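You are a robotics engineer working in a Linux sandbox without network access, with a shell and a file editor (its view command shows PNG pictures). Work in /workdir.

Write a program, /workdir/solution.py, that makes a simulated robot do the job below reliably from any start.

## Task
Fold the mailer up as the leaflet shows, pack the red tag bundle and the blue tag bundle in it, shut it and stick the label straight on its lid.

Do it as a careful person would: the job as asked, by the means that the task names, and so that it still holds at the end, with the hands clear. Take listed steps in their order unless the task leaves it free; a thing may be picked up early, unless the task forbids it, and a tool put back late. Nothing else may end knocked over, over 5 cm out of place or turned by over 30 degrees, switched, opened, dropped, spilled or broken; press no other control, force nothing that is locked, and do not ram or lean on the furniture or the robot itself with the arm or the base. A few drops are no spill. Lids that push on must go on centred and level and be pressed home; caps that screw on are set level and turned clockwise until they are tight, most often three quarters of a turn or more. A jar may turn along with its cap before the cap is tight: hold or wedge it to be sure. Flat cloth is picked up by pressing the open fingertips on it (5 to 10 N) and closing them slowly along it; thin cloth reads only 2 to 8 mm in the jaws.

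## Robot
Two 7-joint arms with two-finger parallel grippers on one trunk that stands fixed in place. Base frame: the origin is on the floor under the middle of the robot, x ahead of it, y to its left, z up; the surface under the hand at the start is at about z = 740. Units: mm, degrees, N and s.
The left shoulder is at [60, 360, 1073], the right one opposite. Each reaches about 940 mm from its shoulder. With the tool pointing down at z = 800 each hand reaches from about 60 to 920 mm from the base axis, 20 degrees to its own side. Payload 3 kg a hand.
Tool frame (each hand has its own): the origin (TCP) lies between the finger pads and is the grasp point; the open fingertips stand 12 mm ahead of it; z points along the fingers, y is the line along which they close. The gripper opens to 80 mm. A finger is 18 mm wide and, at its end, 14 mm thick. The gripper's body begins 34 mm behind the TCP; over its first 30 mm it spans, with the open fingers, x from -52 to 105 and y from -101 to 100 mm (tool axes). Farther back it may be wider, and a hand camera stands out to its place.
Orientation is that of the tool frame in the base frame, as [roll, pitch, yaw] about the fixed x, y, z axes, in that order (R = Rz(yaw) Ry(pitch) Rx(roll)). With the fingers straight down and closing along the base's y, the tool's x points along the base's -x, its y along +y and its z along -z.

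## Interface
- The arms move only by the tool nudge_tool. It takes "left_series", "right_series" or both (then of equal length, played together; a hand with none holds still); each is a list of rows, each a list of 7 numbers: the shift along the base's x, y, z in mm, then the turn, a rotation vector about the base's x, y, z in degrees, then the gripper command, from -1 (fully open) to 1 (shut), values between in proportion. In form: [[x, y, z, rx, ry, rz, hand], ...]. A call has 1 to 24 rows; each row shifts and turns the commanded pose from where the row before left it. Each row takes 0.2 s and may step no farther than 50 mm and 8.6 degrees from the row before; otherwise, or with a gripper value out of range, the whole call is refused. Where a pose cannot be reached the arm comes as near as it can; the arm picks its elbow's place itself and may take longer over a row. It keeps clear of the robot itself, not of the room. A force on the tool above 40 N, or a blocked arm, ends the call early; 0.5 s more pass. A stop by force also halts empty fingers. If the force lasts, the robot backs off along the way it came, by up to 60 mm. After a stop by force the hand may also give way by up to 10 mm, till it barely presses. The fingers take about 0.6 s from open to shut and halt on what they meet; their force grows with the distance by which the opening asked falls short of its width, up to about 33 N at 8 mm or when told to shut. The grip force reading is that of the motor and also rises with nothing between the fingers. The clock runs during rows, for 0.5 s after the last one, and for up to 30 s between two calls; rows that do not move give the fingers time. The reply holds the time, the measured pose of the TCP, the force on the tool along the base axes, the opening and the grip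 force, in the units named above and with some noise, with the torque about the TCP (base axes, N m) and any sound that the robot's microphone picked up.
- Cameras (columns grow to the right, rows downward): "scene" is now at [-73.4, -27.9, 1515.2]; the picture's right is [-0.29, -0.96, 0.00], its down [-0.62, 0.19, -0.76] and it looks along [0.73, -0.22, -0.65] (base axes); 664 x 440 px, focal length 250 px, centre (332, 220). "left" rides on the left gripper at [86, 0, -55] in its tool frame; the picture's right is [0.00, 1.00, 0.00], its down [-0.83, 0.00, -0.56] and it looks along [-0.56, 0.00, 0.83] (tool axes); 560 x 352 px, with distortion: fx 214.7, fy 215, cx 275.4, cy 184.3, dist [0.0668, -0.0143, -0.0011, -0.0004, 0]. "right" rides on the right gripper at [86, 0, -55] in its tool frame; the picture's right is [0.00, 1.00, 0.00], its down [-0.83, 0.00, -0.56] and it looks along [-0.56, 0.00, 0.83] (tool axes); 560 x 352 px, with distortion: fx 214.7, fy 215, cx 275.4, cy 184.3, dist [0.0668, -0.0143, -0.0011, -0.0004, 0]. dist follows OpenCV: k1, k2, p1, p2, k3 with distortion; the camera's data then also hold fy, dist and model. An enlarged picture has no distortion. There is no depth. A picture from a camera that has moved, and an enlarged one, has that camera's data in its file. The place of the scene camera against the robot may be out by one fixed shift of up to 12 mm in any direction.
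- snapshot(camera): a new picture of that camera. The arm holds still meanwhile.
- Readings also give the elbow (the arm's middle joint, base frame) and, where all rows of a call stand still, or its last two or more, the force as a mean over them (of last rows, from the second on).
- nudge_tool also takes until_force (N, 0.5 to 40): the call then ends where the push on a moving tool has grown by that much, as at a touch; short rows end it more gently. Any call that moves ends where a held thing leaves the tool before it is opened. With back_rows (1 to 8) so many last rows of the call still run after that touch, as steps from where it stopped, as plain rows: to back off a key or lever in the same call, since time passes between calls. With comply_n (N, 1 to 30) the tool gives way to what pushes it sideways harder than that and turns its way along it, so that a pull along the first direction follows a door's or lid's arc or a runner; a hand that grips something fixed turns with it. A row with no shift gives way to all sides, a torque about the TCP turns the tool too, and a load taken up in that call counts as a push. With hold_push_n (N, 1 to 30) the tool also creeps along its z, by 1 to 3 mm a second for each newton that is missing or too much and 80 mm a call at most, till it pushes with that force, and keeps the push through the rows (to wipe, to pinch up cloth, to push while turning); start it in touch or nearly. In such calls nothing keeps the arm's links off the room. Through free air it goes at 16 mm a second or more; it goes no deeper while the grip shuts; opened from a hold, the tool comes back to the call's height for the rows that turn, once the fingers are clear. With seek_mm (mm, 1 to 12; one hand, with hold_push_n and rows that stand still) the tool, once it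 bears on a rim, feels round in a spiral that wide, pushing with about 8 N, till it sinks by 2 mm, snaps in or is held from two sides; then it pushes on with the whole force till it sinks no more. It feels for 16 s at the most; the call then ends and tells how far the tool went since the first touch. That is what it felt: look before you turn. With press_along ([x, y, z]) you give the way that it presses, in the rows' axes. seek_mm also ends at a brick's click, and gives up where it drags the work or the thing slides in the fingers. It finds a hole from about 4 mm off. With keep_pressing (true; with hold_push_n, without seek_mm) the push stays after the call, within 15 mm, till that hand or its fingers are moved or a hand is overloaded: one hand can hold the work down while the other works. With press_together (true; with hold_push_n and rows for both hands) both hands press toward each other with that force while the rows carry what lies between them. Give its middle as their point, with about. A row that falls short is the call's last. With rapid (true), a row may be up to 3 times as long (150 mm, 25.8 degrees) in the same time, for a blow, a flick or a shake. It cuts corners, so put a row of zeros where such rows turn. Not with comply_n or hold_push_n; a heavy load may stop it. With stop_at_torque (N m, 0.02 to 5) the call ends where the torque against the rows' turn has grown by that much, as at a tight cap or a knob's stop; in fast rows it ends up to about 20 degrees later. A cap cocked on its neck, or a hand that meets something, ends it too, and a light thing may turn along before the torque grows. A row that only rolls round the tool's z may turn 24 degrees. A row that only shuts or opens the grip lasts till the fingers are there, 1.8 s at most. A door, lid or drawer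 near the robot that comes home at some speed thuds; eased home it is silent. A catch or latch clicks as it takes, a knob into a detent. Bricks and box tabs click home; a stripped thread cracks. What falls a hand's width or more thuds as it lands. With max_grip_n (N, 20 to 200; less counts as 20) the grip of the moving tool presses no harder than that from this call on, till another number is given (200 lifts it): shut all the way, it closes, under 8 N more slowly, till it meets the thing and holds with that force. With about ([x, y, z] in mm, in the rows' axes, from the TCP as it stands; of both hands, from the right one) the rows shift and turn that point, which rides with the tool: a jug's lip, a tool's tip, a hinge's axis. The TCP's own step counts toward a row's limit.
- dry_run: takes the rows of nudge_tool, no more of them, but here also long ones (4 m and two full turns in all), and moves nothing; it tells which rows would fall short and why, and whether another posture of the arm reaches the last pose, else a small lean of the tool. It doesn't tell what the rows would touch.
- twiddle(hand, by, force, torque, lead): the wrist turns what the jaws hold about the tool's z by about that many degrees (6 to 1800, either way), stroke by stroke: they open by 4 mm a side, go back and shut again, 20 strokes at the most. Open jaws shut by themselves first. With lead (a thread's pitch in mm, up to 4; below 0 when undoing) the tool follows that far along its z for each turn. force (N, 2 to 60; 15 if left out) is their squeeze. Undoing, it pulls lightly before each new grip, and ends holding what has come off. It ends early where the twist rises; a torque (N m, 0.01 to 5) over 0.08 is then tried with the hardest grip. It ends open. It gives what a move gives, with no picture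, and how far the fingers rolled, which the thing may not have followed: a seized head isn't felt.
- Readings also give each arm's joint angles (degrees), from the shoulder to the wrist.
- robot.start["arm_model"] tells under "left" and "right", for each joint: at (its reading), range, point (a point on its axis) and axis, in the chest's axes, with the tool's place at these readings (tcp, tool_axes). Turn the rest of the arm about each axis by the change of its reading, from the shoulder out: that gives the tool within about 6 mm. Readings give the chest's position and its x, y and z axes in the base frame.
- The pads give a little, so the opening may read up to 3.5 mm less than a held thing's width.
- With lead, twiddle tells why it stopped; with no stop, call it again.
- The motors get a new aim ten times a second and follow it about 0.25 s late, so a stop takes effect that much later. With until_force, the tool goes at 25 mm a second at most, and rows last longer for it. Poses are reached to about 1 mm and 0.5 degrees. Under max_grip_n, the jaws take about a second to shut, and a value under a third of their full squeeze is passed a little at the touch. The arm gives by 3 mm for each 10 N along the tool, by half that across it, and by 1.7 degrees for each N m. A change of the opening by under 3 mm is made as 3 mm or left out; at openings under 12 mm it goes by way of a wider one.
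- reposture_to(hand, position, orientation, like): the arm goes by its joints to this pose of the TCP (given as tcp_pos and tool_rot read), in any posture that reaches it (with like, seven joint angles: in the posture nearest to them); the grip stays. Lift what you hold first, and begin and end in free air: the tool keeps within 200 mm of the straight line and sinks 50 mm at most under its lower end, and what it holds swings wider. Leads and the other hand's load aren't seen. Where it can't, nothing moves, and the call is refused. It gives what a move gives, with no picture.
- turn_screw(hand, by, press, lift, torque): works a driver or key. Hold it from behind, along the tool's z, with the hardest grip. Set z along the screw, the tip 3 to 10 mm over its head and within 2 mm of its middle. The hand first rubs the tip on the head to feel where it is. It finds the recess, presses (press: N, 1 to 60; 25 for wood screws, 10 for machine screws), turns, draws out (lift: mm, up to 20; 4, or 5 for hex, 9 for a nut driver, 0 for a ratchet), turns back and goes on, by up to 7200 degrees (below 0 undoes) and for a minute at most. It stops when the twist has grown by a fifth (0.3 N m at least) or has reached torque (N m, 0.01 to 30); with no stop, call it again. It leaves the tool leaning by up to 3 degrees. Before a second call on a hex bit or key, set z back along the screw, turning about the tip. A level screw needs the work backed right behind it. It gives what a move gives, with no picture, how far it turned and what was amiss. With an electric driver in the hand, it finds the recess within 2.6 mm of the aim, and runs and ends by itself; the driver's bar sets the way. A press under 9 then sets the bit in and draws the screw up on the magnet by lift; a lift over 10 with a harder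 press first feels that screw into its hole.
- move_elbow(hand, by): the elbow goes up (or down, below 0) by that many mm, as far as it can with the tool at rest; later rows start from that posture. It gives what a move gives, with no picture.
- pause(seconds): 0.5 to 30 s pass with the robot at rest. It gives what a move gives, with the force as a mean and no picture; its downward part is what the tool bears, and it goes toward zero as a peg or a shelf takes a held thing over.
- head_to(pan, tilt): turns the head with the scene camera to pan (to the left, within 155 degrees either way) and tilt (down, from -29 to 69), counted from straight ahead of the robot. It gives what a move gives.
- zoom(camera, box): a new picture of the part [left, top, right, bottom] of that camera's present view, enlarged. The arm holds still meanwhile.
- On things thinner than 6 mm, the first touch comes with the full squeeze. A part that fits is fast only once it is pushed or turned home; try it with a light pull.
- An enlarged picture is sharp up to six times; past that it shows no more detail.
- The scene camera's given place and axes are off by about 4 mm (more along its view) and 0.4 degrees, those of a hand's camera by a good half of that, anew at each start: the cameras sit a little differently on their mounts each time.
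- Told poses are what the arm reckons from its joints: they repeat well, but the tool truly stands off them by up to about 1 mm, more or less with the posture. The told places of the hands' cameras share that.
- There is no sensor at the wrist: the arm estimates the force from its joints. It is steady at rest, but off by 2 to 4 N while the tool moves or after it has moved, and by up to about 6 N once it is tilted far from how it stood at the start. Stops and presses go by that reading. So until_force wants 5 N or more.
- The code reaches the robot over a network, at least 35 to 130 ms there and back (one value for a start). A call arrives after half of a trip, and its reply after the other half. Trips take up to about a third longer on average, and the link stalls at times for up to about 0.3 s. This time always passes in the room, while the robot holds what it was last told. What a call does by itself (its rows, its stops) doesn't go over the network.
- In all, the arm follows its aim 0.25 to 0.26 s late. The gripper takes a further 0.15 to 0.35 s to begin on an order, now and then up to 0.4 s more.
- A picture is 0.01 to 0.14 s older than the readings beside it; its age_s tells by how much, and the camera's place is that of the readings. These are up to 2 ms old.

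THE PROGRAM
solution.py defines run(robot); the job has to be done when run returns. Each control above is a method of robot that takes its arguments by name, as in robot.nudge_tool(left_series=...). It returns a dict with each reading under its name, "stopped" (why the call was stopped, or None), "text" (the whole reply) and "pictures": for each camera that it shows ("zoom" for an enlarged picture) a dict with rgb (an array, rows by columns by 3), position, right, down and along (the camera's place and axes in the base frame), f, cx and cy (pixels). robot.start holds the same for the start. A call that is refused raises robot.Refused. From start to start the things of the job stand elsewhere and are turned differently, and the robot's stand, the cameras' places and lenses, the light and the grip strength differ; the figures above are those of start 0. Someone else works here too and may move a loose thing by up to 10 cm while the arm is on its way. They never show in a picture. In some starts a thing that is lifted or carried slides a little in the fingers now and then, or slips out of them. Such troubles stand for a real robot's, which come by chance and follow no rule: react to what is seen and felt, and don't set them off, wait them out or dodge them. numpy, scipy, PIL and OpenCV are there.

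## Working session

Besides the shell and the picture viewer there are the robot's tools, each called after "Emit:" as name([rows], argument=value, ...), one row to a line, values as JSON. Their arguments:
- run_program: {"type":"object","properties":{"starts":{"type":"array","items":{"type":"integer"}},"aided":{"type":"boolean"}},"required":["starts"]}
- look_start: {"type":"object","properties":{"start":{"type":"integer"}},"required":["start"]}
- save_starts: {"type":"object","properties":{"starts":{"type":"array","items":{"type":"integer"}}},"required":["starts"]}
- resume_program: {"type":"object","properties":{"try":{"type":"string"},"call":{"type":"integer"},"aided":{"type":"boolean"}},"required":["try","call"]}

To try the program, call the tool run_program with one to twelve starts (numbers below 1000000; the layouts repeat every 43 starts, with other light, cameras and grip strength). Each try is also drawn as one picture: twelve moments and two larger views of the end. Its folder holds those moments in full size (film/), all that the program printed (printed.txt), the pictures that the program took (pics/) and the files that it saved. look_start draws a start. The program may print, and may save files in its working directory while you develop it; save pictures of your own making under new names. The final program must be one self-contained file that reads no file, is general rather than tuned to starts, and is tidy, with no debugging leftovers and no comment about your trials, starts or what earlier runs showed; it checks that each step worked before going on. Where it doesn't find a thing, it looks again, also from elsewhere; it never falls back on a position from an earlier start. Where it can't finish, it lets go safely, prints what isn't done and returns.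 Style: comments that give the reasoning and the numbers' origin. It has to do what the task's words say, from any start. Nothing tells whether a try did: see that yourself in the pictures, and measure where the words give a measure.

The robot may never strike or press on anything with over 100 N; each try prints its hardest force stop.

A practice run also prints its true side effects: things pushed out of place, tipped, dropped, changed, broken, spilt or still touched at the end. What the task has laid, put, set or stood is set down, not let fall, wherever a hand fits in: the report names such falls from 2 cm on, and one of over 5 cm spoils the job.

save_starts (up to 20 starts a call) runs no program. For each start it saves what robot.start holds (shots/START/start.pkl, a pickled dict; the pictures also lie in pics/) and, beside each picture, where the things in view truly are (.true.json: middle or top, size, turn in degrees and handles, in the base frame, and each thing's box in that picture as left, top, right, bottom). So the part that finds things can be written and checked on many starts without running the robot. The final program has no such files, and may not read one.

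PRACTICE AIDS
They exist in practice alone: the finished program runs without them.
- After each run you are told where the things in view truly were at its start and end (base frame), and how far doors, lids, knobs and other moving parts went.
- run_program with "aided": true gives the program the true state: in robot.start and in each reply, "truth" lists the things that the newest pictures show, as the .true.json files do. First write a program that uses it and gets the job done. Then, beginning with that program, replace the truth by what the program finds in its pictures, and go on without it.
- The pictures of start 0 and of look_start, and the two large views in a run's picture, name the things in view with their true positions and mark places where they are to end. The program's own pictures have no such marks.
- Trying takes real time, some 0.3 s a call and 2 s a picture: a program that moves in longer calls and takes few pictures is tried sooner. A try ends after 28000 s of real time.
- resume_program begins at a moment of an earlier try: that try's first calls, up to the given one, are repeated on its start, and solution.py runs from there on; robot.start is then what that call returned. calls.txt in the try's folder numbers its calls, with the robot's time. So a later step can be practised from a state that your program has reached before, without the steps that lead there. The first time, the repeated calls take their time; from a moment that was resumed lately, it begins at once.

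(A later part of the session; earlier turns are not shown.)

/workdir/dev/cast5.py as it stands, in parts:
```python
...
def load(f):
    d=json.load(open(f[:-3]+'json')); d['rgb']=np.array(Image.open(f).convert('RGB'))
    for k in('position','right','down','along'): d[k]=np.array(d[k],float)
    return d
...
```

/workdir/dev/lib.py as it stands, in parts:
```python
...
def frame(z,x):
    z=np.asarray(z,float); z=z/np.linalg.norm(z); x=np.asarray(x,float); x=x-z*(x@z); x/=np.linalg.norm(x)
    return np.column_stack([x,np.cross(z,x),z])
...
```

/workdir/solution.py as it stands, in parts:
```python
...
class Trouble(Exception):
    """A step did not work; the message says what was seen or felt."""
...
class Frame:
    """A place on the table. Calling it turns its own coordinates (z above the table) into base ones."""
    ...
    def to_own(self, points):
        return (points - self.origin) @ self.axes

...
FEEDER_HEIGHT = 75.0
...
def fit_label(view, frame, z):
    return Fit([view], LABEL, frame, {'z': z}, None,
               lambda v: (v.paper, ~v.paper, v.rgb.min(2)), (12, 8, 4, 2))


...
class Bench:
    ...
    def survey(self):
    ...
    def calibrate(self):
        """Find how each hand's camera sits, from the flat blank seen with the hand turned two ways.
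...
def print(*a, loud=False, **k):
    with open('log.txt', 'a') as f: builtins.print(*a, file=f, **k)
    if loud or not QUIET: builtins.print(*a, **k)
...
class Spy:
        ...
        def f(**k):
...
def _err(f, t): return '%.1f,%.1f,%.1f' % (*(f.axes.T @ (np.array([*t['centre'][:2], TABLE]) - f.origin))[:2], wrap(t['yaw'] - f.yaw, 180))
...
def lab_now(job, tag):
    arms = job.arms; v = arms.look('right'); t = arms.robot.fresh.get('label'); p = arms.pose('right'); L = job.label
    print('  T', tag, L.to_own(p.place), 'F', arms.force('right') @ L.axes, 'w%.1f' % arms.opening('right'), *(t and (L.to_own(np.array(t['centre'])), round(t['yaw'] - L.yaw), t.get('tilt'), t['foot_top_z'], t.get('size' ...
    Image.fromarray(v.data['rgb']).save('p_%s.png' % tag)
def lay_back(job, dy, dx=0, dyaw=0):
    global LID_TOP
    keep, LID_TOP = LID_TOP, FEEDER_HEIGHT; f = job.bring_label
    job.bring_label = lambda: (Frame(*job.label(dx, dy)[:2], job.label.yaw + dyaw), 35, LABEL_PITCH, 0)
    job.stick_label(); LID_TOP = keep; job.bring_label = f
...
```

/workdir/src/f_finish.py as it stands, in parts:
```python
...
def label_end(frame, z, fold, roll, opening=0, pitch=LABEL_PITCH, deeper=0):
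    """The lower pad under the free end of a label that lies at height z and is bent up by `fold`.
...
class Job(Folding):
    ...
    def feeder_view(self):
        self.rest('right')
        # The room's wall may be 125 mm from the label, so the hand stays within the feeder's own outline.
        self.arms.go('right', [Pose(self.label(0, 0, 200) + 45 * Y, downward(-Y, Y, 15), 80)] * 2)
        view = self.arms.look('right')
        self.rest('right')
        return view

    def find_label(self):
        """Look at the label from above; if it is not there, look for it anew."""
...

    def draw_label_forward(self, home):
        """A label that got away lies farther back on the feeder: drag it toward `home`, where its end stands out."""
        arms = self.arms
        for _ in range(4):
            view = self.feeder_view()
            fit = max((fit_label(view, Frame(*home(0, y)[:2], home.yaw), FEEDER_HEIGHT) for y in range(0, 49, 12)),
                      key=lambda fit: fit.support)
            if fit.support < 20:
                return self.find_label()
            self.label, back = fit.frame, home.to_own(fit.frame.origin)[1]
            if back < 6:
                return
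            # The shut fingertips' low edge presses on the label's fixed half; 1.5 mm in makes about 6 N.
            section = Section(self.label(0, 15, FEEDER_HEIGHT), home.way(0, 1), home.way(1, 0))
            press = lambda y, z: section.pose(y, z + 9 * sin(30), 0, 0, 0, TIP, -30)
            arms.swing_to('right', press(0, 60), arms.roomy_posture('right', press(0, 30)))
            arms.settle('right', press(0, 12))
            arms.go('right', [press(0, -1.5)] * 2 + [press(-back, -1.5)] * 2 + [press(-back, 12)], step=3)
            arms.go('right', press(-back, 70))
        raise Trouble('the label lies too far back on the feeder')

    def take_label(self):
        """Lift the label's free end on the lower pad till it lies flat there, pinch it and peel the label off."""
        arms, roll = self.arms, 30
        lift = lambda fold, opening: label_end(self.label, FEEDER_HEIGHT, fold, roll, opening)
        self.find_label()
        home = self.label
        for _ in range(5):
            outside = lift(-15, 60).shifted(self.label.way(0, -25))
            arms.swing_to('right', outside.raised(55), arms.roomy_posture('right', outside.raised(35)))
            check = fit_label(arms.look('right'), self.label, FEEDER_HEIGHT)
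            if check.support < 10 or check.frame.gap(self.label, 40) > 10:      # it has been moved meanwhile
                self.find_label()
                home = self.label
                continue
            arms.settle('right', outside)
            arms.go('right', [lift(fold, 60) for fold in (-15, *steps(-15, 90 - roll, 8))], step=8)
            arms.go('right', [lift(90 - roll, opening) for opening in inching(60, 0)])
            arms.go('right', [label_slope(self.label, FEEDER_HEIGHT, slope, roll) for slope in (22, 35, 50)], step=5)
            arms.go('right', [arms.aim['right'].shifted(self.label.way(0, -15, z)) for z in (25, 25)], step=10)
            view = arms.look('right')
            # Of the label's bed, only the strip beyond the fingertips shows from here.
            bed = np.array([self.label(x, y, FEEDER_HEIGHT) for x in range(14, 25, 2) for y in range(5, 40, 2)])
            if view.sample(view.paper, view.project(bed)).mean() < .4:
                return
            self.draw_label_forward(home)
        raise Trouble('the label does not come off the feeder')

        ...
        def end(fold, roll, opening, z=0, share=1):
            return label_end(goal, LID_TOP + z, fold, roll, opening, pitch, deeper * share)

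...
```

Emit:
run_program(starts=[564,566,561,556,563,565], aided=true)

```text
start 564: the program ran to its end; ended at 71 s after 37 calls; force stops 0; side effects: order label is still touched; picture: runs/246_start564/film.png
truly, at the start (base frame, mm): mailer middle [506.0, -82.0, 741.0], turned -97.0 degrees; red tag bundle middle [572.0, 227.0, 748.0], turned -21.0 degrees; mailer inside top [510.0, -83.0, 743.0], turned -97.0 degrees; blue tag bundle middle [689.0, 254.0, 748.0], turned -158.0 degrees; label middle [613.0, -294.0, 815.0], turned -110.0 degrees; label feeder middle [651.0, -307.0, 777.0], turned -110.0 degrees; mailer right back ear middle [572.0, -201.0, 741.0], turned to 0.0 degrees (shut 90.0, open 0.0); mailer right lid wing middle [656.0, -201.0, 741.0], turned to 0.0 degrees (shut 90.0, open 0.0); mailer right outer wall middle [491.0, -198.0, 741.0], turned to -0.0 degrees (shut 90.0, open 0.0); mailer right wall top middle [487.0, -230.0, 741.0], turned to 0.0 degrees (shut 90.0, open 0.0); mailer right inner wall middle [482.0, -261.0, 741.0], turned to 0.0 degrees (shut 90.0, open 0.0); mailer back wall middle [588.0, -93.0, 741.0], turned to -0.0 degrees (shut 90.0, open 0.0); mailer lid middle [668.0, -104.0, 741.0], turned to -0.0 degrees (shut 90.0, open 0.0); mailer right front ear middle [411.0, -179.0, 741.0], turned to -0.0 degrees (shut 90.0, open 0.0); mailer left inner wall middle [529.0, 96.0, 741.0], turned to 0.0 degrees (shut 90.0, open 0.0); mailer tuck flap middle [744.0, -114.0, 741.0], turned to -0.0 degrees (shut 90.0, open 0.0)
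truly, at the end (base frame, mm): mailer middle [506.0, -82.0, 741.0], turned -97.0 degrees; red tag bundle middle [572.0, 227.0, 748.0], turned -21.0 degrees; mailer inside top [510.0, -83.0, 743.0], turned -97.0 degrees; blue tag bundle middle [689.0, 254.0, 748.0], turned -158.0 degrees; label middle [604.0, -271.0, 883.0], turned -109.0 degrees; label feeder middle [651.0, -307.0, 777.0], turned -110.0 degrees; mailer right back ear middle [572.0, -201.0, 741.0], turned to 0.0 degrees (shut 90.0, open 0.0); mailer right lid wing middle [656.0, -201.0, 741.0], turned to 0.0 degrees (shut 90.0, open 0.0); mailer right inner wall middle [482.0, -261.0, 741.0], turned to 0.0 degrees (shut 90.0, open 0.0); mailer right wall top middle [487.0, -230.0, 741.0], turned to 0.0 degrees (shut 90.0, open 0.0); mailer right outer wall middle [491.0, -198.0, 741.0], turned to -0.0 degrees (shut 90.0, open 0.0); mailer back wall middle [588.0, -93.0, 741.0], turned to -0.0 degrees (shut 90.0, open 0.0); mailer lid middle [668.0, -104.0, 741.0], turned to -0.0 degrees (shut 90.0, open 0.0); mailer right front ear middle [411.0, -179.0, 741.0], turned to -0.0 degrees (shut 90.0, open 0.0); mailer tuck flap middle [744.0, -114.0, 741.0], turned to -0.0 degrees (shut 90.0, open 0.0); head plate middle [590.0, 497.0, 758.0], turned 0.0 degrees
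truly, parts that move: mailer right back ear turns from 90 (shut) to 0 (open) degrees: 0 at the start, 0 to 0 on the way, 0 at the end; mailer right lid wing turns from 90 (shut) to 0 (open) degrees: 0 at the start, 0 to 0 on the way, 0 at the end; mailer right outer wall turns from 90 (shut) to 0 (open) degrees: -0 at the start, -0 to -0 on the way, -0 at the end; mailer right wall top turns from 90 (shut) to 0 (open) degrees: 0 at the start, 0 to 0 on the way, 0 at the end; mailer right inner wall turns from 90 (shut) to 0 (open) degrees: 0 at the start, 0 to 0 on the way, 0 at the end; mailer back wall turns from 90 (shut) to 0 (open) degrees: -0 at the start, -0 to -0 on the way, -0 at the end; mailer lid turns from 90 (shut) to 0 (open) degrees: -0 at the start, -0 to -0 on the way, -0 at the end; mailer right front ear turns from 90 (shut) to 0 (open) degrees: -0 at the start, -0 to -0 on the way, -0 at the end
KIND 1
  T dropped [-18.1 -21.3 156.2] F [-1.3  0.8  2.1] w0.4 [-16.3  -1.7 118. ] 1 63 [820.0, 897.0] [60.0, 85.0, 0.0] [ 20.  25.   4. 116. -55.  72.   1.] [ 254. -283. 1325.]
  T end [-18.5 -36.1 181.5] F [-1.5  0.1  0.2] w0.4 [-16.3 -16.6 143. ] 1 63 [845.0, 921.0] [60.0, 85.0, 0.0] [ 20.  21.   5. 119. -54.  73.  -0.] [ 235. -287. 1339.]

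start 566: the program ran to its end; ended at 95 s after 48 calls; force stops 0; side effects: order label is still touched; picture: runs/246_start566/film.png
truly, at the start (base frame, mm): mailer middle [459.0, -136.0, 741.0], turned -71.0 degrees; red tag bundle middle [502.0, 280.0, 748.0], turned -11.0 degrees; mailer inside top [463.0, -135.0, 743.0], turned -71.0 degrees; blue tag bundle middle [687.0, 122.0, 748.0], turned -141.0 degrees; label middle [555.0, -458.0, 815.0], turned -71.0 degrees; mailer left back ear middle [502.0, -7.0, 741.0], turned to 0.0 degrees (shut 90.0, open 0.0); mailer left inner wall middle [402.0, 35.0, 741.0], turned to 0.0 degrees (shut 90.0, open 0.0); mailer left wall top middle [412.0, 5.0, 741.0], turned to 0.0 degrees (shut 90.0, open 0.0); mailer left outer wall middle [422.0, -25.0, 741.0], turned to -0.0 degrees (shut 90.0, open 0.0); mailer left lid wing middle [584.0, 9.0, 741.0], turned to 0.0 degrees (shut 90.0, open 0.0); label feeder middle [594.0, -445.0, 777.0], turned -71.0 degrees; mailer right inner wall middle [516.0, -307.0, 741.0], turned to 0.0 degrees (shut 90.0, open 0.0); mailer right wall top middle [506.0, -277.0, 741.0], turned to 0.0 degrees (shut 90.0, open 0.0); mailer right outer wall middle [496.0, -247.0, 741.0], turned to -0.0 degrees (shut 90.0, open 0.0); mailer right front ear middle [417.0, -265.0, 741.0], turned to -0.0 degrees (shut 90.0, open 0.0); mailer left front ear middle [348.0, -59.0, 741.0], turned to -0.0 degrees (shut 90.0, open 0.0)
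truly, at the end (base frame, mm): mailer middle [459.0, -136.0, 741.0], turned -71.0 degrees; red tag bundle middle [502.0, 280.0, 748.0], turned -11.0 degrees; mailer inside top [463.0, -135.0, 743.0], turned -71.0 degrees; blue tag bundle middle [687.0, 122.0, 748.0], turned -141.0 degrees; label middle [545.0, -463.0, 870.0], turned -71.0 degrees; label feeder middle [593.0, -446.0, 777.0], turned -71.0 degrees; mailer right inner wall middle [516.0, -307.0, 741.0], turned to 0.0 degrees (shut 90.0, open 0.0); mailer right wall top middle [506.0, -277.0, 741.0], turned to 0.0 degrees (shut 90.0, open 0.0); mailer right outer wall middle [496.0, -247.0, 741.0], turned to -0.0 degrees (shut 90.0, open 0.0); head plate middle [540.0, 447.0, 758.0], turned 0.0 degrees; mailer right front ear middle [417.0, -265.0, 741.0], turned to -0.0 degrees (shut 90.0, open 0.0); stripper plate middle [540.0, 525.0, 756.0], turned 0.0 degrees; plate rest middle [540.0, 486.0, 746.0], turned -90.0 degrees; mailer right back ear middle [571.0, -213.0, 741.0], turned to 0.0 degrees (shut 90.0, open 0.0); stop pin middle [620.0, 620.0, 788.0], turned -90.0 degrees; punch block middle [575.0, 620.0, 762.0], turned -90.0 degrees
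truly, parts that move: mailer left back ear turns from 90 (shut) to 0 (open) degrees: 0 at the start, 0 to 0 on the way, 0 at the end; mailer left inner wall turns from 90 (shut) to 0 (open) degrees: 0 at the start, 0 to 0 on the way, 0 at the end; mailer left wall top turns from 90 (shut) to 0 (open) degrees: 0 at the start, 0 to 0 on the way, 0 at the end; mailer left outer wall turns from 90 (shut) to 0 (open) degrees: -0 at the start, -0 to -0 on the way, -0 at the end; mailer left lid wing turns from 90 (shut) to 0 (open) degrees: 0 at the start, 0 to 0 on the way, 0 at the end; mailer right inner wall turns from 90 (shut) to 0 (open) degrees: 0 at the start, 0 to 0 on the way, 0 at the end; mailer right wall top turns from 90 (shut) to 0 (open) degrees: 0 at the start, 0 to 0 on the way, 0 at the end; mailer right outer wall turns from 90 (shut) to 0 (open) degrees: -0 at the start, -0 to -0 on the way, -0 at the end
KIND 0
  T shoved [  0.5 -40.9 137.2] F [ 0.4 -0.8 -0.5] w0.0 [-2.7  1.1 75. ] 0 0 [814.0, 816.0] [60.0, 85.0, 0.0] [-12.   6.   0. 146. -67.  27. -60.] [ 174. -385. 1378.]
DRAW
DRAWN [ 0.2 -0.1  0. ] -2.9,1.3,0.2
  T end [  1.5 -28.3 166.1] F [ 1.7  0.1 -0.2] w0.3 [ -1.4  -9.8 130. ] 0 63 [832.0, 908.0] [60.0, 85.0, 0.0] [ -12.    2.    2.  148. -121.   31.    7.] [ 154. -377. 1385.]

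start 561: the program ran to its end; ended at 176 s after 82 calls; force stops 0; side effects: none; picture: runs/246_start561/film.png
truly, at the start (base frame, mm): mailer middle [529.0, -86.0, 741.0], turned -103.0 degrees; red tag bundle middle [472.0, 291.0, 748.0], turned -146.0 degrees; mailer inside top [533.0, -87.0, 743.0], turned -103.0 degrees; blue tag bundle middle [621.0, 186.0, 748.0], turned -72.0 degrees; label middle [677.0, -467.0, 815.0], turned -72.0 degrees; mailer right wall top middle [495.0, -231.0, 741.0], turned to 0.0 degrees (shut 90.0, open 0.0); mailer right outer wall middle [502.0, -200.0, 741.0], turned to -0.0 degrees (shut 90.0, open 0.0); mailer right inner wall middle [488.0, -261.0, 741.0], turned to 0.0 degrees (shut 90.0, open 0.0); mailer right back ear middle [583.0, -210.0, 741.0], turned to 0.0 degrees (shut 90.0, open 0.0); mailer right front ear middle [425.0, -173.0, 741.0], turned to -0.0 degrees (shut 90.0, open 0.0); mailer right lid wing middle [666.0, -219.0, 741.0], turned to 0.0 degrees (shut 90.0, open 0.0); mailer back wall middle [609.0, -105.0, 741.0], turned to -0.0 degrees (shut 90.0, open 0.0); mailer front wall middle [449.0, -67.0, 741.0], turned to 0.0 degrees (shut 90.0, open 0.0); mailer lid middle [688.0, -123.0, 741.0], turned to -0.0 degrees (shut 90.0, open 0.0); mailer left inner wall middle [570.0, 90.0, 741.0], turned to 0.0 degrees (shut 90.0, open 0.0); mailer left wall top middle [563.0, 59.0, 741.0], turned to 0.0 degrees (shut 90.0, open 0.0)
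truly, at the end (base frame, mm): mailer middle [529.0, -86.0, 741.0], turned -103.0 degrees; red tag bundle middle [472.0, 291.0, 748.0], turned -146.0 degrees; mailer inside top [533.0, -87.0, 743.0], turned -103.0 degrees; blue tag bundle middle [621.0, 186.0, 748.0], turned -72.0 degrees; label middle [699.0, -460.0, 815.0], turned -72.0 degrees; label feeder middle [715.0, -455.0, 777.0], turned -73.0 degrees; mailer right lid wing middle [666.0, -219.0, 741.0], turned to 0.0 degrees (shut 90.0, open 0.0); head plate middle [590.0, 447.0, 758.0], turned 0.0 degrees; hole punch middle [535.0, 620.0, 770.0], turned -90.0 degrees; stripper plate middle [590.0, 525.0, 756.0], turned 0.0 degrees; plate rest middle [590.0, 486.0, 746.0], turned -90.0 degrees; hole punch middle [580.0, 620.0, 770.0], turned -90.0 degrees; mailer right back ear middle [583.0, -210.0, 741.0], turned to 0.0 degrees (shut 90.0, open 0.0); mailer right inner wall middle [488.0, -261.0, 741.0], turned to 0.0 degrees (shut 90.0, open 0.0); hole punch middle [625.0, 620.0, 770.0], turned -90.0 degrees; punch block middle [625.0, 620.0, 762.0], turned -90.0 degrees
truly, parts that move: mailer right wall top turns from 90 (shut) to 0 (open) degrees: 0 at the start, 0 to 0 on the way, 0 at the end; mailer right outer wall turns from 90 (shut) to 0 (open) degrees: -0 at the start, -0 to -0 on the way, -0 at the end; mailer right inner wall turns from 90 (shut) to 0 (open) degrees: 0 at the start, 0 to 0 on the way, 0 at the end; mailer right back ear turns from 90 (shut) to 0 (open) degrees: 0 at the start, 0 to 0 on the way, 0 at the end; mailer right front ear turns from 90 (shut) to 0 (open) degrees: -0 at the start, -0 to -0 on the way, -0 at the end; mailer right lid wing turns from 90 (shut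) to 0 (open) degrees: 0 at the start, 0 to 0 on the way, 0 at the end; mailer back wall turns from 90 (shut) to 0 (open) degrees: -0 at the start, -0 to -0 on the way, -0 at the end; mailer front wall turns from 90 (shut) to 0 (open) degrees: 0 at the start, 0 to 0 on the way, 0 at the end
KIND 2
  T laid [ -1.1 -26.8 165.5] F [-0.6  0.6  1.4] w0.0 [ 1.4 21.9 75. ] 1 0 [815.0, 816.0] [60.0, 85.0, 0.0] [  -6.   18.   -2.  127. -108.   30.   -4.] [ 235. -382. 1348.]
DRAW
  T dragged [ -0.5  -7.3 104.1] F [-0.4 -1.3  0.7] w0.0 [ 1.  -0.7 75. ] 1 0 [815.0, 816.0] [60.0, 85.0, 0.0] [ -2.  32.  -4. 112. -49.  34. -71.] [ 297. -374. 1298.]
  T dragged [  0.   -7.4 104.6] F [-0.4 -1.3  1.1] w0.0 [ 1.  -0.7 75. ] 1 0 [815.0, 816.0] [60.0, 85.0, 0.0] [ -2.  32.  -4. 112. -49.  34. -72.] [ 297. -373. 1298.]
  T dragged [ -0.6  -6.7 104.4] F [-0.4 -0.2  0.2] w0.0 [ 1.5 -0.6 75. ] 1 0 [815.0, 816.0] [60.0, 85.0, 0.0] [ -1.  32.  -5. 112. -49.  34. -72.] [ 297. -372. 1297.]
  T dragged [  0.8  -7.5 103.9] F [-1.3 -1.6  1.5] w0.0 [ 1.1 -0.8 75. ] 1 0 [815.0, 816.0] [60.0, 85.0, 0.0] [ -1.  32.  -5. 112. -49.  34. -72.] [ 297. -371. 1297.]
TROUBLE 79 the label lies too far back on the feeder [('take_label', 1799), ('dr', 2197), ('draw_label_forward', 1773)]
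left [-526.4 -183.9  290.2] [-0.1  0.6  0.2] 80.0 [-17. -18.   2. 144.   1.  54. -16.]
right [329.3 244.9 161.9] [-1.3  0.4 -0.3] 0.0 [ -2.  25.  -3. 113. -45.  38. -77.]

start 556: the program ran to its end; ended at 74 s after 37 calls; force stops 0; side effects: order label is still touched; picture: runs/246_start556/film.png
truly, at the start (base frame, mm): mailer middle [467.0, -119.0, 741.0], turned -80.0 degrees; red tag bundle middle [501.0, 184.0, 748.0], turned -70.0 degrees; mailer inside top [471.0, -118.0, 743.0], turned -80.0 degrees; blue tag bundle middle [618.0, 142.0, 748.0], turned 135.0 degrees; label middle [606.0, -386.0, 815.0], turned -109.0 degrees; mailer right inner wall middle [499.0, -296.0, 741.0], turned to 0.0 degrees (shut 90.0, open 0.0); mailer right wall top middle [493.0, -265.0, 741.0], turned to 0.0 degrees (shut 90.0, open 0.0); mailer right outer wall middle [488.0, -234.0, 741.0], turned to -0.0 degrees (shut 90.0, open 0.0); mailer left lid wing middle [611.0, 7.0, 741.0], turned to 0.0 degrees (shut 90.0, open 0.0); mailer right front ear middle [406.0, -240.0, 741.0], turned to -0.0 degrees (shut 90.0, open 0.0); mailer right back ear middle [566.0, -211.0, 741.0], turned to 0.0 degrees (shut 90.0, open 0.0); label feeder middle [645.0, -400.0, 777.0], turned -109.0 degrees; mailer left back ear middle [527.0, 3.0, 741.0], turned to 0.0 degrees (shut 90.0, open 0.0); mailer right lid wing middle [646.0, -186.0, 741.0], turned to 0.0 degrees (shut 90.0, open 0.0); mailer left inner wall middle [435.0, 59.0, 741.0], turned to 0.0 degrees (shut 90.0, open 0.0); mailer front wall middle [386.0, -133.0, 741.0], turned to 0.0 degrees (shut 90.0, open 0.0)
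truly, at the end (base frame, mm): mailer middle [467.0, -119.0, 741.0], turned -80.0 degrees; red tag bundle middle [501.0, 184.0, 748.0], turned -70.0 degrees; mailer inside top [471.0, -118.0, 743.0], turned -80.0 degrees; blue tag bundle middle [618.0, 142.0, 748.0], turned 135.0 degrees; label middle [598.0, -365.0, 884.0], turned -109.0 degrees; label feeder middle [645.0, -400.0, 777.0], turned -109.0 degrees; mailer right inner wall middle [499.0, -296.0, 741.0], turned to 0.0 degrees (shut 90.0, open 0.0); mailer right wall top middle [493.0, -265.0, 741.0], turned to 0.0 degrees (shut 90.0, open 0.0); mailer right back ear middle [566.0, -211.0, 741.0], turned to 0.0 degrees (shut 90.0, open 0.0); mailer right outer wall middle [488.0, -234.0, 741.0], turned to -0.0 degrees (shut 90.0, open 0.0); mailer right lid wing middle [646.0, -186.0, 741.0], turned to 0.0 degrees (shut 90.0, open 0.0); hole punch middle [480.0, 570.0, 770.0], turned -90.0 degrees; hole punch middle [525.0, 570.0, 770.0], turned -90.0 degrees; stripper plate middle [490.0, 475.0, 756.0], turned 0.0 degrees; mailer right front ear middle [406.0, -240.0, 741.0], turned to -0.0 degrees (shut 90.0, open 0.0); stop pin middle [570.0, 570.0, 788.0], turned -90.0 degrees
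truly, parts that move: mailer right inner wall turns from 90 (shut) to 0 (open) degrees: 0 at the start, 0 to 0 on the way, 0 at the end; mailer right wall top turns from 90 (shut) to 0 (open) degrees: 0 at the start, 0 to 0 on the way, 0 at the end; mailer right outer wall turns from 90 (shut) to 0 (open) degrees: -0 at the start, -0 to -0 on the way, -0 at the end; mailer left lid wing turns from 90 (shut) to 0 (open) degrees: 0 at the start, 0 to 0 on the way, 0 at the end; mailer right front ear turns from 90 (shut) to 0 (open) degrees: -0 at the start, -0 to -0 on the way, -0 at the end; mailer right back ear turns from 90 (shut) to 0 (open) degrees: 0 at the start, 0 to 0 on the way, 0 at the end; mailer left back ear turns from 90 (shut) to 0 (open) degrees: 0 at the start, 0 to 0 on the way, 0 at the end; mailer right lid wing turns from 90 (shut) to 0 (open) degrees: 0 at the start, 0 to 0 on the way, 0 at the end
KIND 1
  T dropped [-17.8 -21.3 156.9] F [ 1.  -0.2 -1.6] w0.3 [-18.1  -0.6 118. ] 0 64 [820.0, 897.0] [60.0, 85.0, 0.0] [  7.  20.   7. 125. -64.  65.  -0.] [ 243. -327. 1342.]
  T end [-17.7 -37.2 182. ] F [ 0.2 -1.3 -1.2] w0.3 [-18.  -16.4 144. ] 0 63 [846.0, 922.0] [60.0, 85.0, 0.0] [  8.  15.   7. 127. -62.  66.  -1.] [ 220. -328. 1356.]

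start 563: the program ran to its end; ended at 73 s after 37 calls; force stops 0; side effects: order label is still touched; picture: runs/246_start563/film.png
truly, at the start (base frame, mm): mailer middle [590.0, -105.0, 741.0], turned -78.0 degrees; red tag bundle middle [648.0, 121.0, 748.0], turned 127.0 degrees; mailer inside top [594.0, -104.0, 743.0], turned -78.0 degrees; blue tag bundle middle [782.0, 101.0, 748.0], turned -89.0 degrees; label middle [657.0, -557.0, 815.0], turned -91.0 degrees; mailer right inner wall middle [628.0, -281.0, 741.0], turned to 0.0 degrees (shut 90.0, open 0.0); head plate middle [690.0, 347.0, 758.0], turned 0.0 degrees; mailer right wall top middle [621.0, -251.0, 741.0], turned to 0.0 degrees (shut 90.0, open 0.0); mailer left inner wall middle [553.0, 71.0, 741.0], turned to 0.0 degrees (shut 90.0, open 0.0); mailer right front ear middle [533.0, -228.0, 741.0], turned to -0.0 degrees (shut 90.0, open 0.0); mailer right outer wall middle [614.0, -219.0, 741.0], turned to -0.0 degrees (shut 90.0, open 0.0); mailer left wall top middle [559.0, 41.0, 741.0], turned to 0.0 degrees (shut 90.0, open 0.0); mailer left back ear middle [647.0, 18.0, 741.0], turned to 0.0 degrees (shut 90.0, open 0.0); plate rest middle [690.0, 386.0, 746.0], turned -90.0 degrees; mailer left outer wall middle [566.0, 10.0, 741.0], turned to -0.0 degrees (shut 90.0, open 0.0); label feeder middle [697.0, -558.0, 777.0], turned -91.0 degrees
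truly, at the end (base frame, mm): mailer middle [590.0, -105.0, 741.0], turned -78.0 degrees; red tag bundle middle [648.0, 121.0, 748.0], turned 127.0 degrees; mailer inside top [594.0, -104.0, 743.0], turned -78.0 degrees; blue tag bundle middle [782.0, 101.0, 748.0], turned -89.0 degrees; label middle [640.0, -539.0, 884.0], turned -91.0 degrees; label feeder middle [697.0, -558.0, 777.0], turned -91.0 degrees; hole punch middle [635.0, 520.0, 770.0], turned -90.0 degrees; mailer right inner wall middle [628.0, -281.0, 741.0], turned to 0.0 degrees (shut 90.0, open 0.0); hole punch middle [680.0, 520.0, 770.0], turned -90.0 degrees; mailer right wall top middle [621.0, -251.0, 741.0], turned to 0.0 degrees (shut 90.0, open 0.0); stripper plate middle [690.0, 425.0, 756.0], turned 0.0 degrees; hole punch middle [725.0, 520.0, 770.0], turned -90.0 degrees; mailer right outer wall middle [614.0, -219.0, 741.0], turned to -0.0 degrees (shut 90.0, open 0.0); mailer right front ear middle [533.0, -228.0, 741.0], turned to -0.0 degrees (shut 90.0, open 0.0); plate rest middle [690.0, 386.0, 746.0], turned -90.0 degrees; head plate middle [690.0, 347.0, 758.0], turned 0.0 degrees
truly, parts that move: mailer right inner wall turns from 90 (shut) to 0 (open) degrees: 0 at the start, 0 to 0 on the way, 0 at the end; mailer right wall top turns from 90 (shut) to 0 (open) degrees: 0 at the start, 0 to 0 on the way, 0 at the end; mailer left inner wall turns from 90 (shut) to 0 (open) degrees: 0 at the start, 0 to 0 on the way, 0 at the end; mailer right front ear turns from 90 (shut) to 0 (open) degrees: -0 at the start, -0 to -0 on the way, -0 at the end; mailer right outer wall turns from 90 (shut) to 0 (open) degrees: -0 at the start, -0 to -0 on the way, -0 at the end; mailer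 left wall top turns from 90 (shut) to 0 (open) degrees: 0 at the start, 0 to 0 on the way, 0 at the end; mailer left back ear turns from 90 (shut) to 0 (open) degrees: 0 at the start, 0 to 0 on the way, 0 at the end; mailer left outer wall turns from 90 (shut) to 0 (open) degrees: -0 at the start, -0 to -0 on the way, -0 at the end
KIND 1
  T dropped [-17.1 -21.7 156. ] F [-0.8 -0.9  0.6] w0.4 [-16.7  -3.  119. ] 0 64 [820.0, 897.0] [60.0, 85.0, 0.0] [-30.  22.  20. 125. -97.  46.  -8.] [ 238. -430. 1338.]
  T end [-17.5 -36.7 181. ] F [-0.9 -0.8  0.2] w0.4 [-17.4 -18.1 143. ] 0 64 [845.0, 922.0] [60.0, 85.0, 0.0] [-31.  16.  20. 128. -95.  44. -10.] [ 215. -419. 1354.]

start 565: the program ran to its end; ended at 100 s after 48 calls; force stops 0; side effects: order label is still touched; picture: runs/246_start565/film.png
truly, at the start (base frame, mm): mailer middle [514.0, -87.0, 741.0], turned 114.0 degrees; red tag bundle middle [412.0, 217.0, 748.0], turned 177.0 degrees; mailer inside top [510.0, -89.0, 743.0], turned 114.0 degrees; blue tag bundle middle [592.0, 102.0, 748.0], turned 129.0 degrees; label middle [405.0, -515.0, 815.0], turned -73.0 degrees; mailer left lid wing middle [405.0, -243.0, 741.0], turned to 0.0 degrees (shut 90.0, open 0.0); mailer left back ear middle [485.0, -219.0, 741.0], turned to 0.0 degrees (shut 90.0, open 0.0); mailer left wall top middle [575.0, -223.0, 741.0], turned to 0.0 degrees (shut 90.0, open 0.0); mailer left inner wall middle [588.0, -251.0, 741.0], turned to 0.0 degrees (shut 90.0, open 0.0); mailer left outer wall middle [562.0, -194.0, 741.0], turned to -0.0 degrees (shut 90.0, open 0.0); mailer lid middle [365.0, -154.0, 741.0], turned to -0.0 degrees (shut 90.0, open 0.0); mailer back wall middle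 [439.0, -121.0, 741.0], turned to -0.0 degrees (shut 90.0, open 0.0); label feeder middle [444.0, -503.0, 777.0], turned -73.0 degrees; mailer tuck flap middle [295.0, -186.0, 741.0], turned to -0.0 degrees (shut 90.0, open 0.0); mailer left front ear middle [633.0, -153.0, 741.0], turned to -0.0 degrees (shut 90.0, open 0.0); mailer right inner wall middle [440.0, 77.0, 741.0], turned to 0.0 degrees (shut 90.0, open 0.0)
truly, at the end (base frame, mm): mailer middle [514.0, -87.0, 741.0], turned 114.0 degrees; red tag bundle middle [412.0, 217.0, 748.0], turned 177.0 degrees; mailer inside top [510.0, -89.0, 743.0], turned 114.0 degrees; blue tag bundle middle [592.0, 102.0, 748.0], turned 129.0 degrees; label middle [395.0, -517.0, 874.0], turned -73.0 degrees; label feeder middle [444.0, -503.0, 777.0], turned -73.0 degrees; hole punch middle [480.0, 570.0, 770.0], turned -90.0 degrees; hole punch middle [525.0, 570.0, 770.0], turned -90.0 degrees; stripper plate middle [490.0, 475.0, 756.0], turned 0.0 degrees; stop pin middle [570.0, 570.0, 788.0], turned -90.0 degrees; head plate middle [490.0, 397.0, 758.0], turned 0.0 degrees; plate rest middle [490.0, 436.0, 746.0], turned -90.0 degrees; punch block middle [525.0, 570.0, 762.0], turned -90.0 degrees; stop pin middle [615.0, 570.0, 788.0], turned -90.0 degrees; mailer left lid wing middle [405.0, -243.0, 741.0], turned to 0.0 degrees (shut 90.0, open 0.0); mailer left back ear middle [485.0, -219.0, 741.0], turned to 0.0 degrees (shut 90.0, open 0.0)
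truly, parts that move: mailer left lid wing turns from 90 (shut) to 0 (open) degrees: 0 at the start, 0 to 0 on the way, 0 at the end; mailer left back ear turns from 90 (shut) to 0 (open) degrees: 0 at the start, 0 to 0 on the way, 0 at the end; mailer left wall top turns from 90 (shut) to 0 (open) degrees: 0 at the start, 0 to 0 on the way, 0 at the end; mailer left inner wall turns from 90 (shut) to 0 (open) degrees: 0 at the start, 0 to 0 on the way, 0 at the end; mailer left outer wall turns from 90 (shut) to 0 (open) degrees: -0 at the start, -0 to -0 on the way, -0 at the end; mailer lid turns from 90 (shut) to 0 (open) degrees: -0 at the start, -0 to -0 on the way, -0 at the end; mailer back wall turns from 90 (shut) to 0 (open) degrees: -0 at the start, -0 to -0 on the way, -0 at the end; mailer tuck flap turns from 90 (shut) to 0 (open) degrees: -0 at the start, -0 to -0 on the way, -0 at the end
KIND 0
  T shoved [  0.4 -40.8 137.2] F [ 0.8 -0.8 -0.6] w0.0 [ 0.5 -1.9 75. ] 0 0 [814.0, 816.0] [60.0, 85.0, 0.0] [-76. -15.  46. 167. -82.  10. -57.] [ 111. -321. 1393.]
DRAW
DRAWN [-0.4  0.1  0. ] 0.9,-2.0,-0.2
  T end [ -0.8 -28.3 166.6] F [ 2.3 -0.4 -1.3] w0.4 [ -0.2 -12.1 134. ] 0 64 [836.0, 912.0] [60.0, 85.0, 0.0] [ -69.  -23.   52.  166. -153.   19.   43.] [  93. -267. 1384.]
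```

```bash
cd /workdir; python3 - <<'P'
import glob,json
for j in glob.glob('shots/*/pics/*scene.true.json')[:1]:
    d=json.load(open(j)); d=d if isinstance(d,list) else d.get('things',d)
    print([ (x['name'],x.get('size'),x.get('centre')) for x in d if 'label' in x['name']])
p='src/f_finish.py'; s=open(p).read()
i=s.index('    def draw_label_forward'); j=s.index('    def take_label')
s=s[:i]+'''    def follow_label(self):
        """Find a label that got away on the feeder; gives how much farther back it lies there now."""
        view, last = self.feeder_view(), self.label
        fit = max((fit_label(view, Frame(*last(0, y)[:2], last.yaw), FEEDER_HEIGHT) for y in range(-12, 49, 12)),
                  key=lambda fit: fit.support)
        if fit.support < 20:
            self.find_label()
            return 0
        self.label = fit.frame
        return last.to_own(fit.frame.origin)[1]

'''+s[j:]
def rep(a,b):
    global s
    assert s.count(a)==1,a
    s=s.replace(a,b)
rep('''        arms, roll = self.arms, 30
        lift = lambda fold, opening: label_end(self.label, FEEDER_HEIGHT, fold, roll, opening)
        self.find_label()
        home = self.label
''','''        arms, roll, back = self.arms, 30, 0

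        def lift(fold, opening):
            # A label that has fallen back stands out less, so the pad first gets under it with its very end.
            deeper = np.interp(back, (8, 26), (0, 1)) * np.interp(fold, *KNOB)
            return label_end(self.label, FEEDER_HEIGHT, fold, roll, opening, deeper=deeper)

        self.find_label()
''')
rep('''                home = self.label
''','')
rep('self.draw_label_forward(home)','back += self.follow_label()')
rep('range(14, 25, 2)','range(16, 27, 2)')
open(p,'w').write(s)
P
dev/b.sh; cat >> solution.py <<'P'
KNOB = ((0, 1), (0, 0))
def MAIN(job):
    global KNOB
    job.survey(); job.calibrate(); arms = job.arms; f = arms.move; n = [0]; find = job.find_label; fo = job.follow_label
    T=[(772,-404),(606,-386),(595,-363),(420,-399),(594,-340),(648,-492),(677,-467),(659,-448),(657,-557),(613,-294),(405,-515),(555,-458)]
    k = int(np.argmin([np.hypot(*(np.array(t) - arms.robot.T['label']['centre'][:2])) for t in T])); dy = (16, 20, 24, 27)[k % 4]
    KNOB = (((0, 1), (0, 0)), ((15, 50), (-8, 0)), ((20, 55), (-12, -3)))[k // 4]; print('CASE', dy, KNOB, loud=True)
    def fl():
        find(); n[0] = n[0] or 1
    def foo():
        r = fo(); print('BACK %.1f' % r, _err(job.label, arms.robot.T['label']), loud=True)
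        if n[0] > 12: raise Trouble('enough')
        return r
    job.find_label, job.follow_label = fl, foo
    def w(*a, **k):
        f(*a, **k)
        if n[0] == 0: return
        n[0] += 1
        if n[0] == 6:
            p = arms.aim['right']; arms.move = f; lay_back(job, dy); arms.move = w; f(right=[p] * 4)
        if n[0] > 6 and k.get('step') == 8: lab_now(job, 'lifted%d' % n[0])
    arms.move = w
    job.take_label(); lab_now(job, 'end')
P
python3 -m py_compile solution.py
```

```text
[('label', [60.0, 85.0, 0.0], [659.0, -448.0, 815.0]), ('label feeder', [120.0, 118.0, 75.0], [699.0, -453.0, 777.0])]
```

Emit:
run_program(starts=[548,556,557,558,559,560,561,562,563,564,565,566], aided=true)

```text
start 548: the program ran to its end; ended at 129 s after 58 calls; force stops 0; side effects: order label is still touched; picture: runs/247_start548/film.png
truly, at the start (base frame, mm): mailer middle [653.0, -91.0, 741.0], turned 39.0 degrees; red tag bundle middle [558.0, 207.0, 748.0], turned -74.0 degrees; mailer inside top [650.0, -88.0, 743.0], turned 39.0 degrees; blue tag bundle middle [763.0, 221.0, 748.0], turned -38.0 degrees; label middle [772.0, -404.0, 815.0], turned -94.0 degrees; mailer right lid wing middle [627.0, 99.0, 741.0], turned to 0.0 degrees (shut 90.0, open 0.0); mailer tuck flap middle [502.0, 97.0, 741.0], turned to -0.0 degrees (shut 90.0, open 0.0); head plate middle [640.0, 397.0, 758.0], turned 0.0 degrees; mailer left front ear middle [618.0, -222.0, 741.0], turned to -0.0 degrees (shut 90.0, open 0.0); mailer left inner wall middle [512.0, -203.0, 741.0], turned to 0.0 degrees (shut 90.0, open 0.0); mailer lid middle [551.0, 37.0, 741.0], turned to -0.0 degrees (shut 90.0, open 0.0); mailer left wall top middle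 [536.0, -184.0, 741.0], turned to 0.0 degrees (shut 90.0, open 0.0); plate rest middle [640.0, 436.0, 746.0], turned -90.0 degrees; mailer left outer wall middle [561.0, -164.0, 741.0], turned to -0.0 degrees (shut 90.0, open 0.0); mailer right back ear middle [687.0, 40.0, 741.0], turned to 0.0 degrees (shut 90.0, open 0.0); stripper plate middle [640.0, 475.0, 756.0], turned 0.0 degrees
truly, at the end (base frame, mm): mailer middle [653.0, -91.0, 741.0], turned 39.0 degrees; red tag bundle middle [558.0, 207.0, 748.0], turned -74.0 degrees; mailer inside top [650.0, -88.0, 743.0], turned 39.0 degrees; blue tag bundle middle [763.0, 221.0, 748.0], turned -38.0 degrees; label middle [774.0, -403.0, 867.0], turned -95.0 degrees; label feeder middle [812.0, -407.0, 777.0], turned -94.0 degrees; mailer left front ear middle [618.0, -222.0, 741.0], turned to -0.0 degrees (shut 90.0, open 0.0); hole punch middle [585.0, 570.0, 770.0], turned -90.0 degrees; mailer front wall middle [704.0, -155.0, 741.0], turned to 0.0 degrees (shut 90.0, open 0.0); hole punch middle [630.0, 570.0, 770.0], turned -90.0 degrees; stripper plate middle [640.0, 475.0, 756.0], turned 0.0 degrees; head plate middle [640.0, 397.0, 758.0], turned 0.0 degrees; plate rest middle [640.0, 436.0, 746.0], turned -90.0 degrees; hole punch middle [675.0, 570.0, 770.0], turned -90.0 degrees; mailer left outer wall middle [561.0, -164.0, 741.0], turned to -0.0 degrees (shut 90.0, open 0.0); mailer left wall top middle [536.0, -184.0, 741.0], turned to 0.0 degrees (shut 90.0, open 0.0)
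truly, parts that move: mailer right lid wing turns from 90 (shut) to 0 (open) degrees: 0 at the start, 0 to 0 on the way, 0 at the end; mailer tuck flap turns from 90 (shut) to 0 (open) degrees: -0 at the start, -0 to -0 on the way, -0 at the end; mailer left front ear turns from 90 (shut) to 0 (open) degrees: -0 at the start, -0 to -0 on the way, -0 at the end; mailer left inner wall turns from 90 (shut) to 0 (open) degrees: 0 at the start, 0 to 0 on the way, 0 at the end; mailer lid turns from 90 (shut) to 0 (open) degrees: -0 at the start, -0 to -0 on the way, -0 at the end; mailer left wall top turns from 90 (shut) to 0 (open) degrees: 0 at the start, 0 to 0 on the way, 0 at the end; mailer left outer wall turns from 90 (shut) to 0 (open) degrees: -0 at the start, -0 to -0 on the way, -0 at the end; mailer right back ear turns from 90 (shut) to 0 (open) degrees: 0 at the start, 0 to 0 on the way, 0 at the end
CASE 16 ((0, 1), (0, 0))
BACK 10.7 0.2,1.5,0.2
  T lifted9 [  0.2  -3.  115.5] F [ 3.3 -1.9 -1. ] w59.8 [ 0.8  7.5 88. ] 0 2 [815.0, 840.0] [60.0, 85.0, 0.0] [ -2.  44.   8.  92. -76.  57. -16.] [ 340. -355. 1242.]
  T end [ -0.1 -27.1 165.6] F [ 2.2  0.1 -0.1] w0.3 [  0.9  -7.5 127. ] -1 63 [829.0, 905.0] [60.0, 85.0, 0.0] [ -3.  36.  10. 100. -75.  58. -17.] [ 310. -358. 1283.]

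start 556: the program ran to its end; ended at 128 s after 58 calls; force stops 0; side effects: order label is still touched; picture: runs/247_start556/film.png
truly, at the start (base frame, mm): mailer middle [467.0, -119.0, 741.0], turned -80.0 degrees; red tag bundle middle [501.0, 184.0, 748.0], turned -70.0 degrees; mailer inside top [471.0, -118.0, 743.0], turned -80.0 degrees; blue tag bundle middle [618.0, 142.0, 748.0], turned 135.0 degrees; label middle [606.0, -386.0, 815.0], turned -109.0 degrees; mailer right inner wall middle [499.0, -296.0, 741.0], turned to 0.0 degrees (shut 90.0, open 0.0); mailer right wall top middle [493.0, -265.0, 741.0], turned to 0.0 degrees (shut 90.0, open 0.0); mailer right outer wall middle [488.0, -234.0, 741.0], turned to -0.0 degrees (shut 90.0, open 0.0); mailer left lid wing middle [611.0, 7.0, 741.0], turned to 0.0 degrees (shut 90.0, open 0.0); mailer right front ear middle [406.0, -240.0, 741.0], turned to -0.0 degrees (shut 90.0, open 0.0); mailer right back ear middle [566.0, -211.0, 741.0], turned to 0.0 degrees (shut 90.0, open 0.0); label feeder middle [645.0, -400.0, 777.0], turned -109.0 degrees; mailer left back ear middle [527.0, 3.0, 741.0], turned to 0.0 degrees (shut 90.0, open 0.0); mailer right lid wing middle [646.0, -186.0, 741.0], turned to 0.0 degrees (shut 90.0, open 0.0); mailer left inner wall middle [435.0, 59.0, 741.0], turned to 0.0 degrees (shut 90.0, open 0.0); mailer front wall middle [386.0, -133.0, 741.0], turned to 0.0 degrees (shut 90.0, open 0.0)
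truly, at the end (base frame, mm): mailer middle [467.0, -119.0, 741.0], turned -80.0 degrees; red tag bundle middle [501.0, 184.0, 748.0], turned -70.0 degrees; mailer inside top [471.0, -118.0, 743.0], turned -80.0 degrees; blue tag bundle middle [618.0, 142.0, 748.0], turned 135.0 degrees; label middle [626.0, -392.0, 858.0], turned -109.0 degrees; label feeder middle [652.0, -401.0, 777.0], turned -109.0 degrees; mailer right inner wall middle [499.0, -296.0, 741.0], turned to 0.0 degrees (shut 90.0, open 0.0); mailer right wall top middle [493.0, -265.0, 741.0], turned to 0.0 degrees (shut 90.0, open 0.0); mailer right back ear middle [566.0, -211.0, 741.0], turned to 0.0 degrees (shut 90.0, open 0.0); mailer right outer wall middle [488.0, -234.0, 741.0], turned to -0.0 degrees (shut 90.0, open 0.0); mailer right lid wing middle [646.0, -186.0, 741.0], turned to 0.0 degrees (shut 90.0, open 0.0); hole punch middle [480.0, 570.0, 770.0], turned -90.0 degrees; hole punch middle [525.0, 570.0, 770.0], turned -90.0 degrees; stripper plate middle [490.0, 475.0, 756.0], turned 0.0 degrees; stop pin middle [570.0, 570.0, 788.0], turned -90.0 degrees; head plate middle [490.0, 397.0, 758.0], turned 0.0 degrees
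truly, parts that move: mailer right inner wall turns from 90 (shut) to 0 (open) degrees: 0 at the start, 0 to 0 on the way, 0 at the end; mailer right wall top turns from 90 (shut) to 0 (open) degrees: 0 at the start, 0 to 0 on the way, 0 at the end; mailer right outer wall turns from 90 (shut) to 0 (open) degrees: -0 at the start, -0 to -0 on the way, -0 at the end; mailer left lid wing turns from 90 (shut) to 0 (open) degrees: 0 at the start, 0 to 0 on the way, 0 at the end; mailer right front ear turns from 90 (shut) to 0 (open) degrees: -0 at the start, -0 to -0 on the way, -0 at the end; mailer right back ear turns from 90 (shut) to 0 (open) degrees: 0 at the start, 0 to 0 on the way, 0 at the end; mailer left back ear turns from 90 (shut) to 0 (open) degrees: 0 at the start, 0 to 0 on the way, 0 at the end; mailer right lid wing turns from 90 (shut) to 0 (open) degrees: 0 at the start, 0 to 0 on the way, 0 at the end
CASE 20 ((0, 1), (0, 0))
BACK 20.6 -0.9,-1.7,0.0
  T lifted9 [  0.4  -6.1 114.6] F [ 2.6 -9.3 -3.3] w60.9 [-0.4 12.2 88. ] 0 10 [820.0, 835.0] [60.0, 85.0, 0.0] [  3.  28.   7. 119. -68.  63.   1.] [ 281. -338. 1313.]
  T end [ -1.1 -26.9 165.9] F [-0.8  2.1 -2.9] w0.0 [ -1.9  -2.  118. ] 0 63 [820.0, 896.0] [60.0, 85.0, 0.0] [  4.  19.   8. 124. -65.  64.  -2.] [ 241. -337. 1344.]

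start 557: the program ran to its end; ended at 92 s after 43 calls; force stops 0; side effects: none; picture: runs/247_start557/film.png
truly, at the start (base frame, mm): mailer middle [588.0, -147.0, 741.0], turned 139.0 degrees; red tag bundle middle [427.0, 151.0, 748.0], turned -23.0 degrees; mailer inside top [586.0, -150.0, 743.0], turned 139.0 degrees; blue tag bundle middle [625.0, 184.0, 748.0], turned -13.0 degrees; label middle [595.0, -363.0, 815.0], turned -110.0 degrees; mailer right front ear middle [560.0, -15.0, 741.0], turned to -0.0 degrees (shut 90.0, open 0.0); label feeder middle [633.0, -377.0, 777.0], turned -110.0 degrees; mailer back wall middle [534.0, -210.0, 741.0], turned to -0.0 degrees (shut 90.0, open 0.0); mailer left back ear middle [617.0, -280.0, 741.0], turned to 0.0 degrees (shut 90.0, open 0.0); mailer lid middle [481.0, -271.0, 741.0], turned to -0.0 degrees (shut 90.0, open 0.0); mailer left lid wing middle [554.0, -335.0, 741.0], turned to 0.0 degrees (shut 90.0, open 0.0); mailer right inner wall middle [452.0, -29.0, 741.0], turned to 0.0 degrees (shut 90.0, open 0.0); mailer right wall top middle [476.0, -50.0, 741.0], turned to 0.0 degrees (shut 90.0, open 0.0); mailer right outer wall middle [500.0, -71.0, 741.0], turned to -0.0 degrees (shut 90.0, open 0.0); mailer left outer wall middle [676.0, -224.0, 741.0], turned to -0.0 degrees (shut 90.0, open 0.0); mailer tuck flap middle [430.0, -329.0, 741.0], turned to -0.0 degrees (shut 90.0, open 0.0)
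truly, at the end (base frame, mm): mailer middle [588.0, -147.0, 741.0], turned 139.0 degrees; red tag bundle middle [427.0, 151.0, 748.0], turned -23.0 degrees; mailer inside top [586.0, -150.0, 743.0], turned 139.0 degrees; blue tag bundle middle [625.0, 184.0, 748.0], turned -13.0 degrees; label middle [617.0, -360.0, 815.0], turned -101.0 degrees; label feeder middle [633.0, -377.0, 777.0], turned -110.0 degrees; mailer left lid wing middle [554.0, -335.0, 741.0], turned to 0.0 degrees (shut 90.0, open 0.0); mailer left back ear middle [617.0, -280.0, 741.0], turned to 0.0 degrees (shut 90.0, open 0.0); mailer lid middle [481.0, -271.0, 741.0], turned to -0.0 degrees (shut 90.0, open 0.0); mailer tuck flap middle [430.0, -329.0, 741.0], turned to -0.0 degrees (shut 90.0, open 0.0); mailer back wall middle [534.0, -210.0, 741.0], turned to -0.0 degrees (shut 90.0, open 0.0); mailer left outer wall middle [676.0, -224.0, 741.0], turned to -0.0 degrees (shut 90.0, open 0.0); mailer left wall top middle [700.0, -245.0, 741.0], turned to 0.0 degrees (shut 90.0, open 0.0); mailer left inner wall middle [724.0, -266.0, 741.0], turned to 0.0 degrees (shut 90.0, open 0.0); mailer right lid wing middle [407.0, -207.0, 741.0], turned to 0.0 degrees (shut 90.0, open 0.0); head plate middle [540.0, 497.0, 758.0], turned 0.0 degrees
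truly, parts that move: mailer right front ear turns from 90 (shut) to 0 (open) degrees: -0 at the start, -0 to -0 on the way, -0 at the end; mailer back wall turns from 90 (shut) to 0 (open) degrees: -0 at the start, -0 to -0 on the way, -0 at the end; mailer left back ear turns from 90 (shut) to 0 (open) degrees: 0 at the start, 0 to 0 on the way, 0 at the end; mailer lid turns from 90 (shut) to 0 (open) degrees: -0 at the start, -0 to -0 on the way, -0 at the end; mailer left lid wing turns from 90 (shut) to 0 (open) degrees: 0 at the start, 0 to 0 on the way, 0 at the end; mailer right inner wall turns from 90 (shut) to 0 (open) degrees: 0 at the start, 0 to 0 on the way, 0 at the end; mailer right wall top turns from 90 (shut) to 0 (open) degrees: 0 at the start, 0 to 0 on the way, 0 at the end; mailer right outer wall turns from 90 (shut) to 0 (open) degrees: -0 at the start, -0 to -0 on the way, -0 at the end
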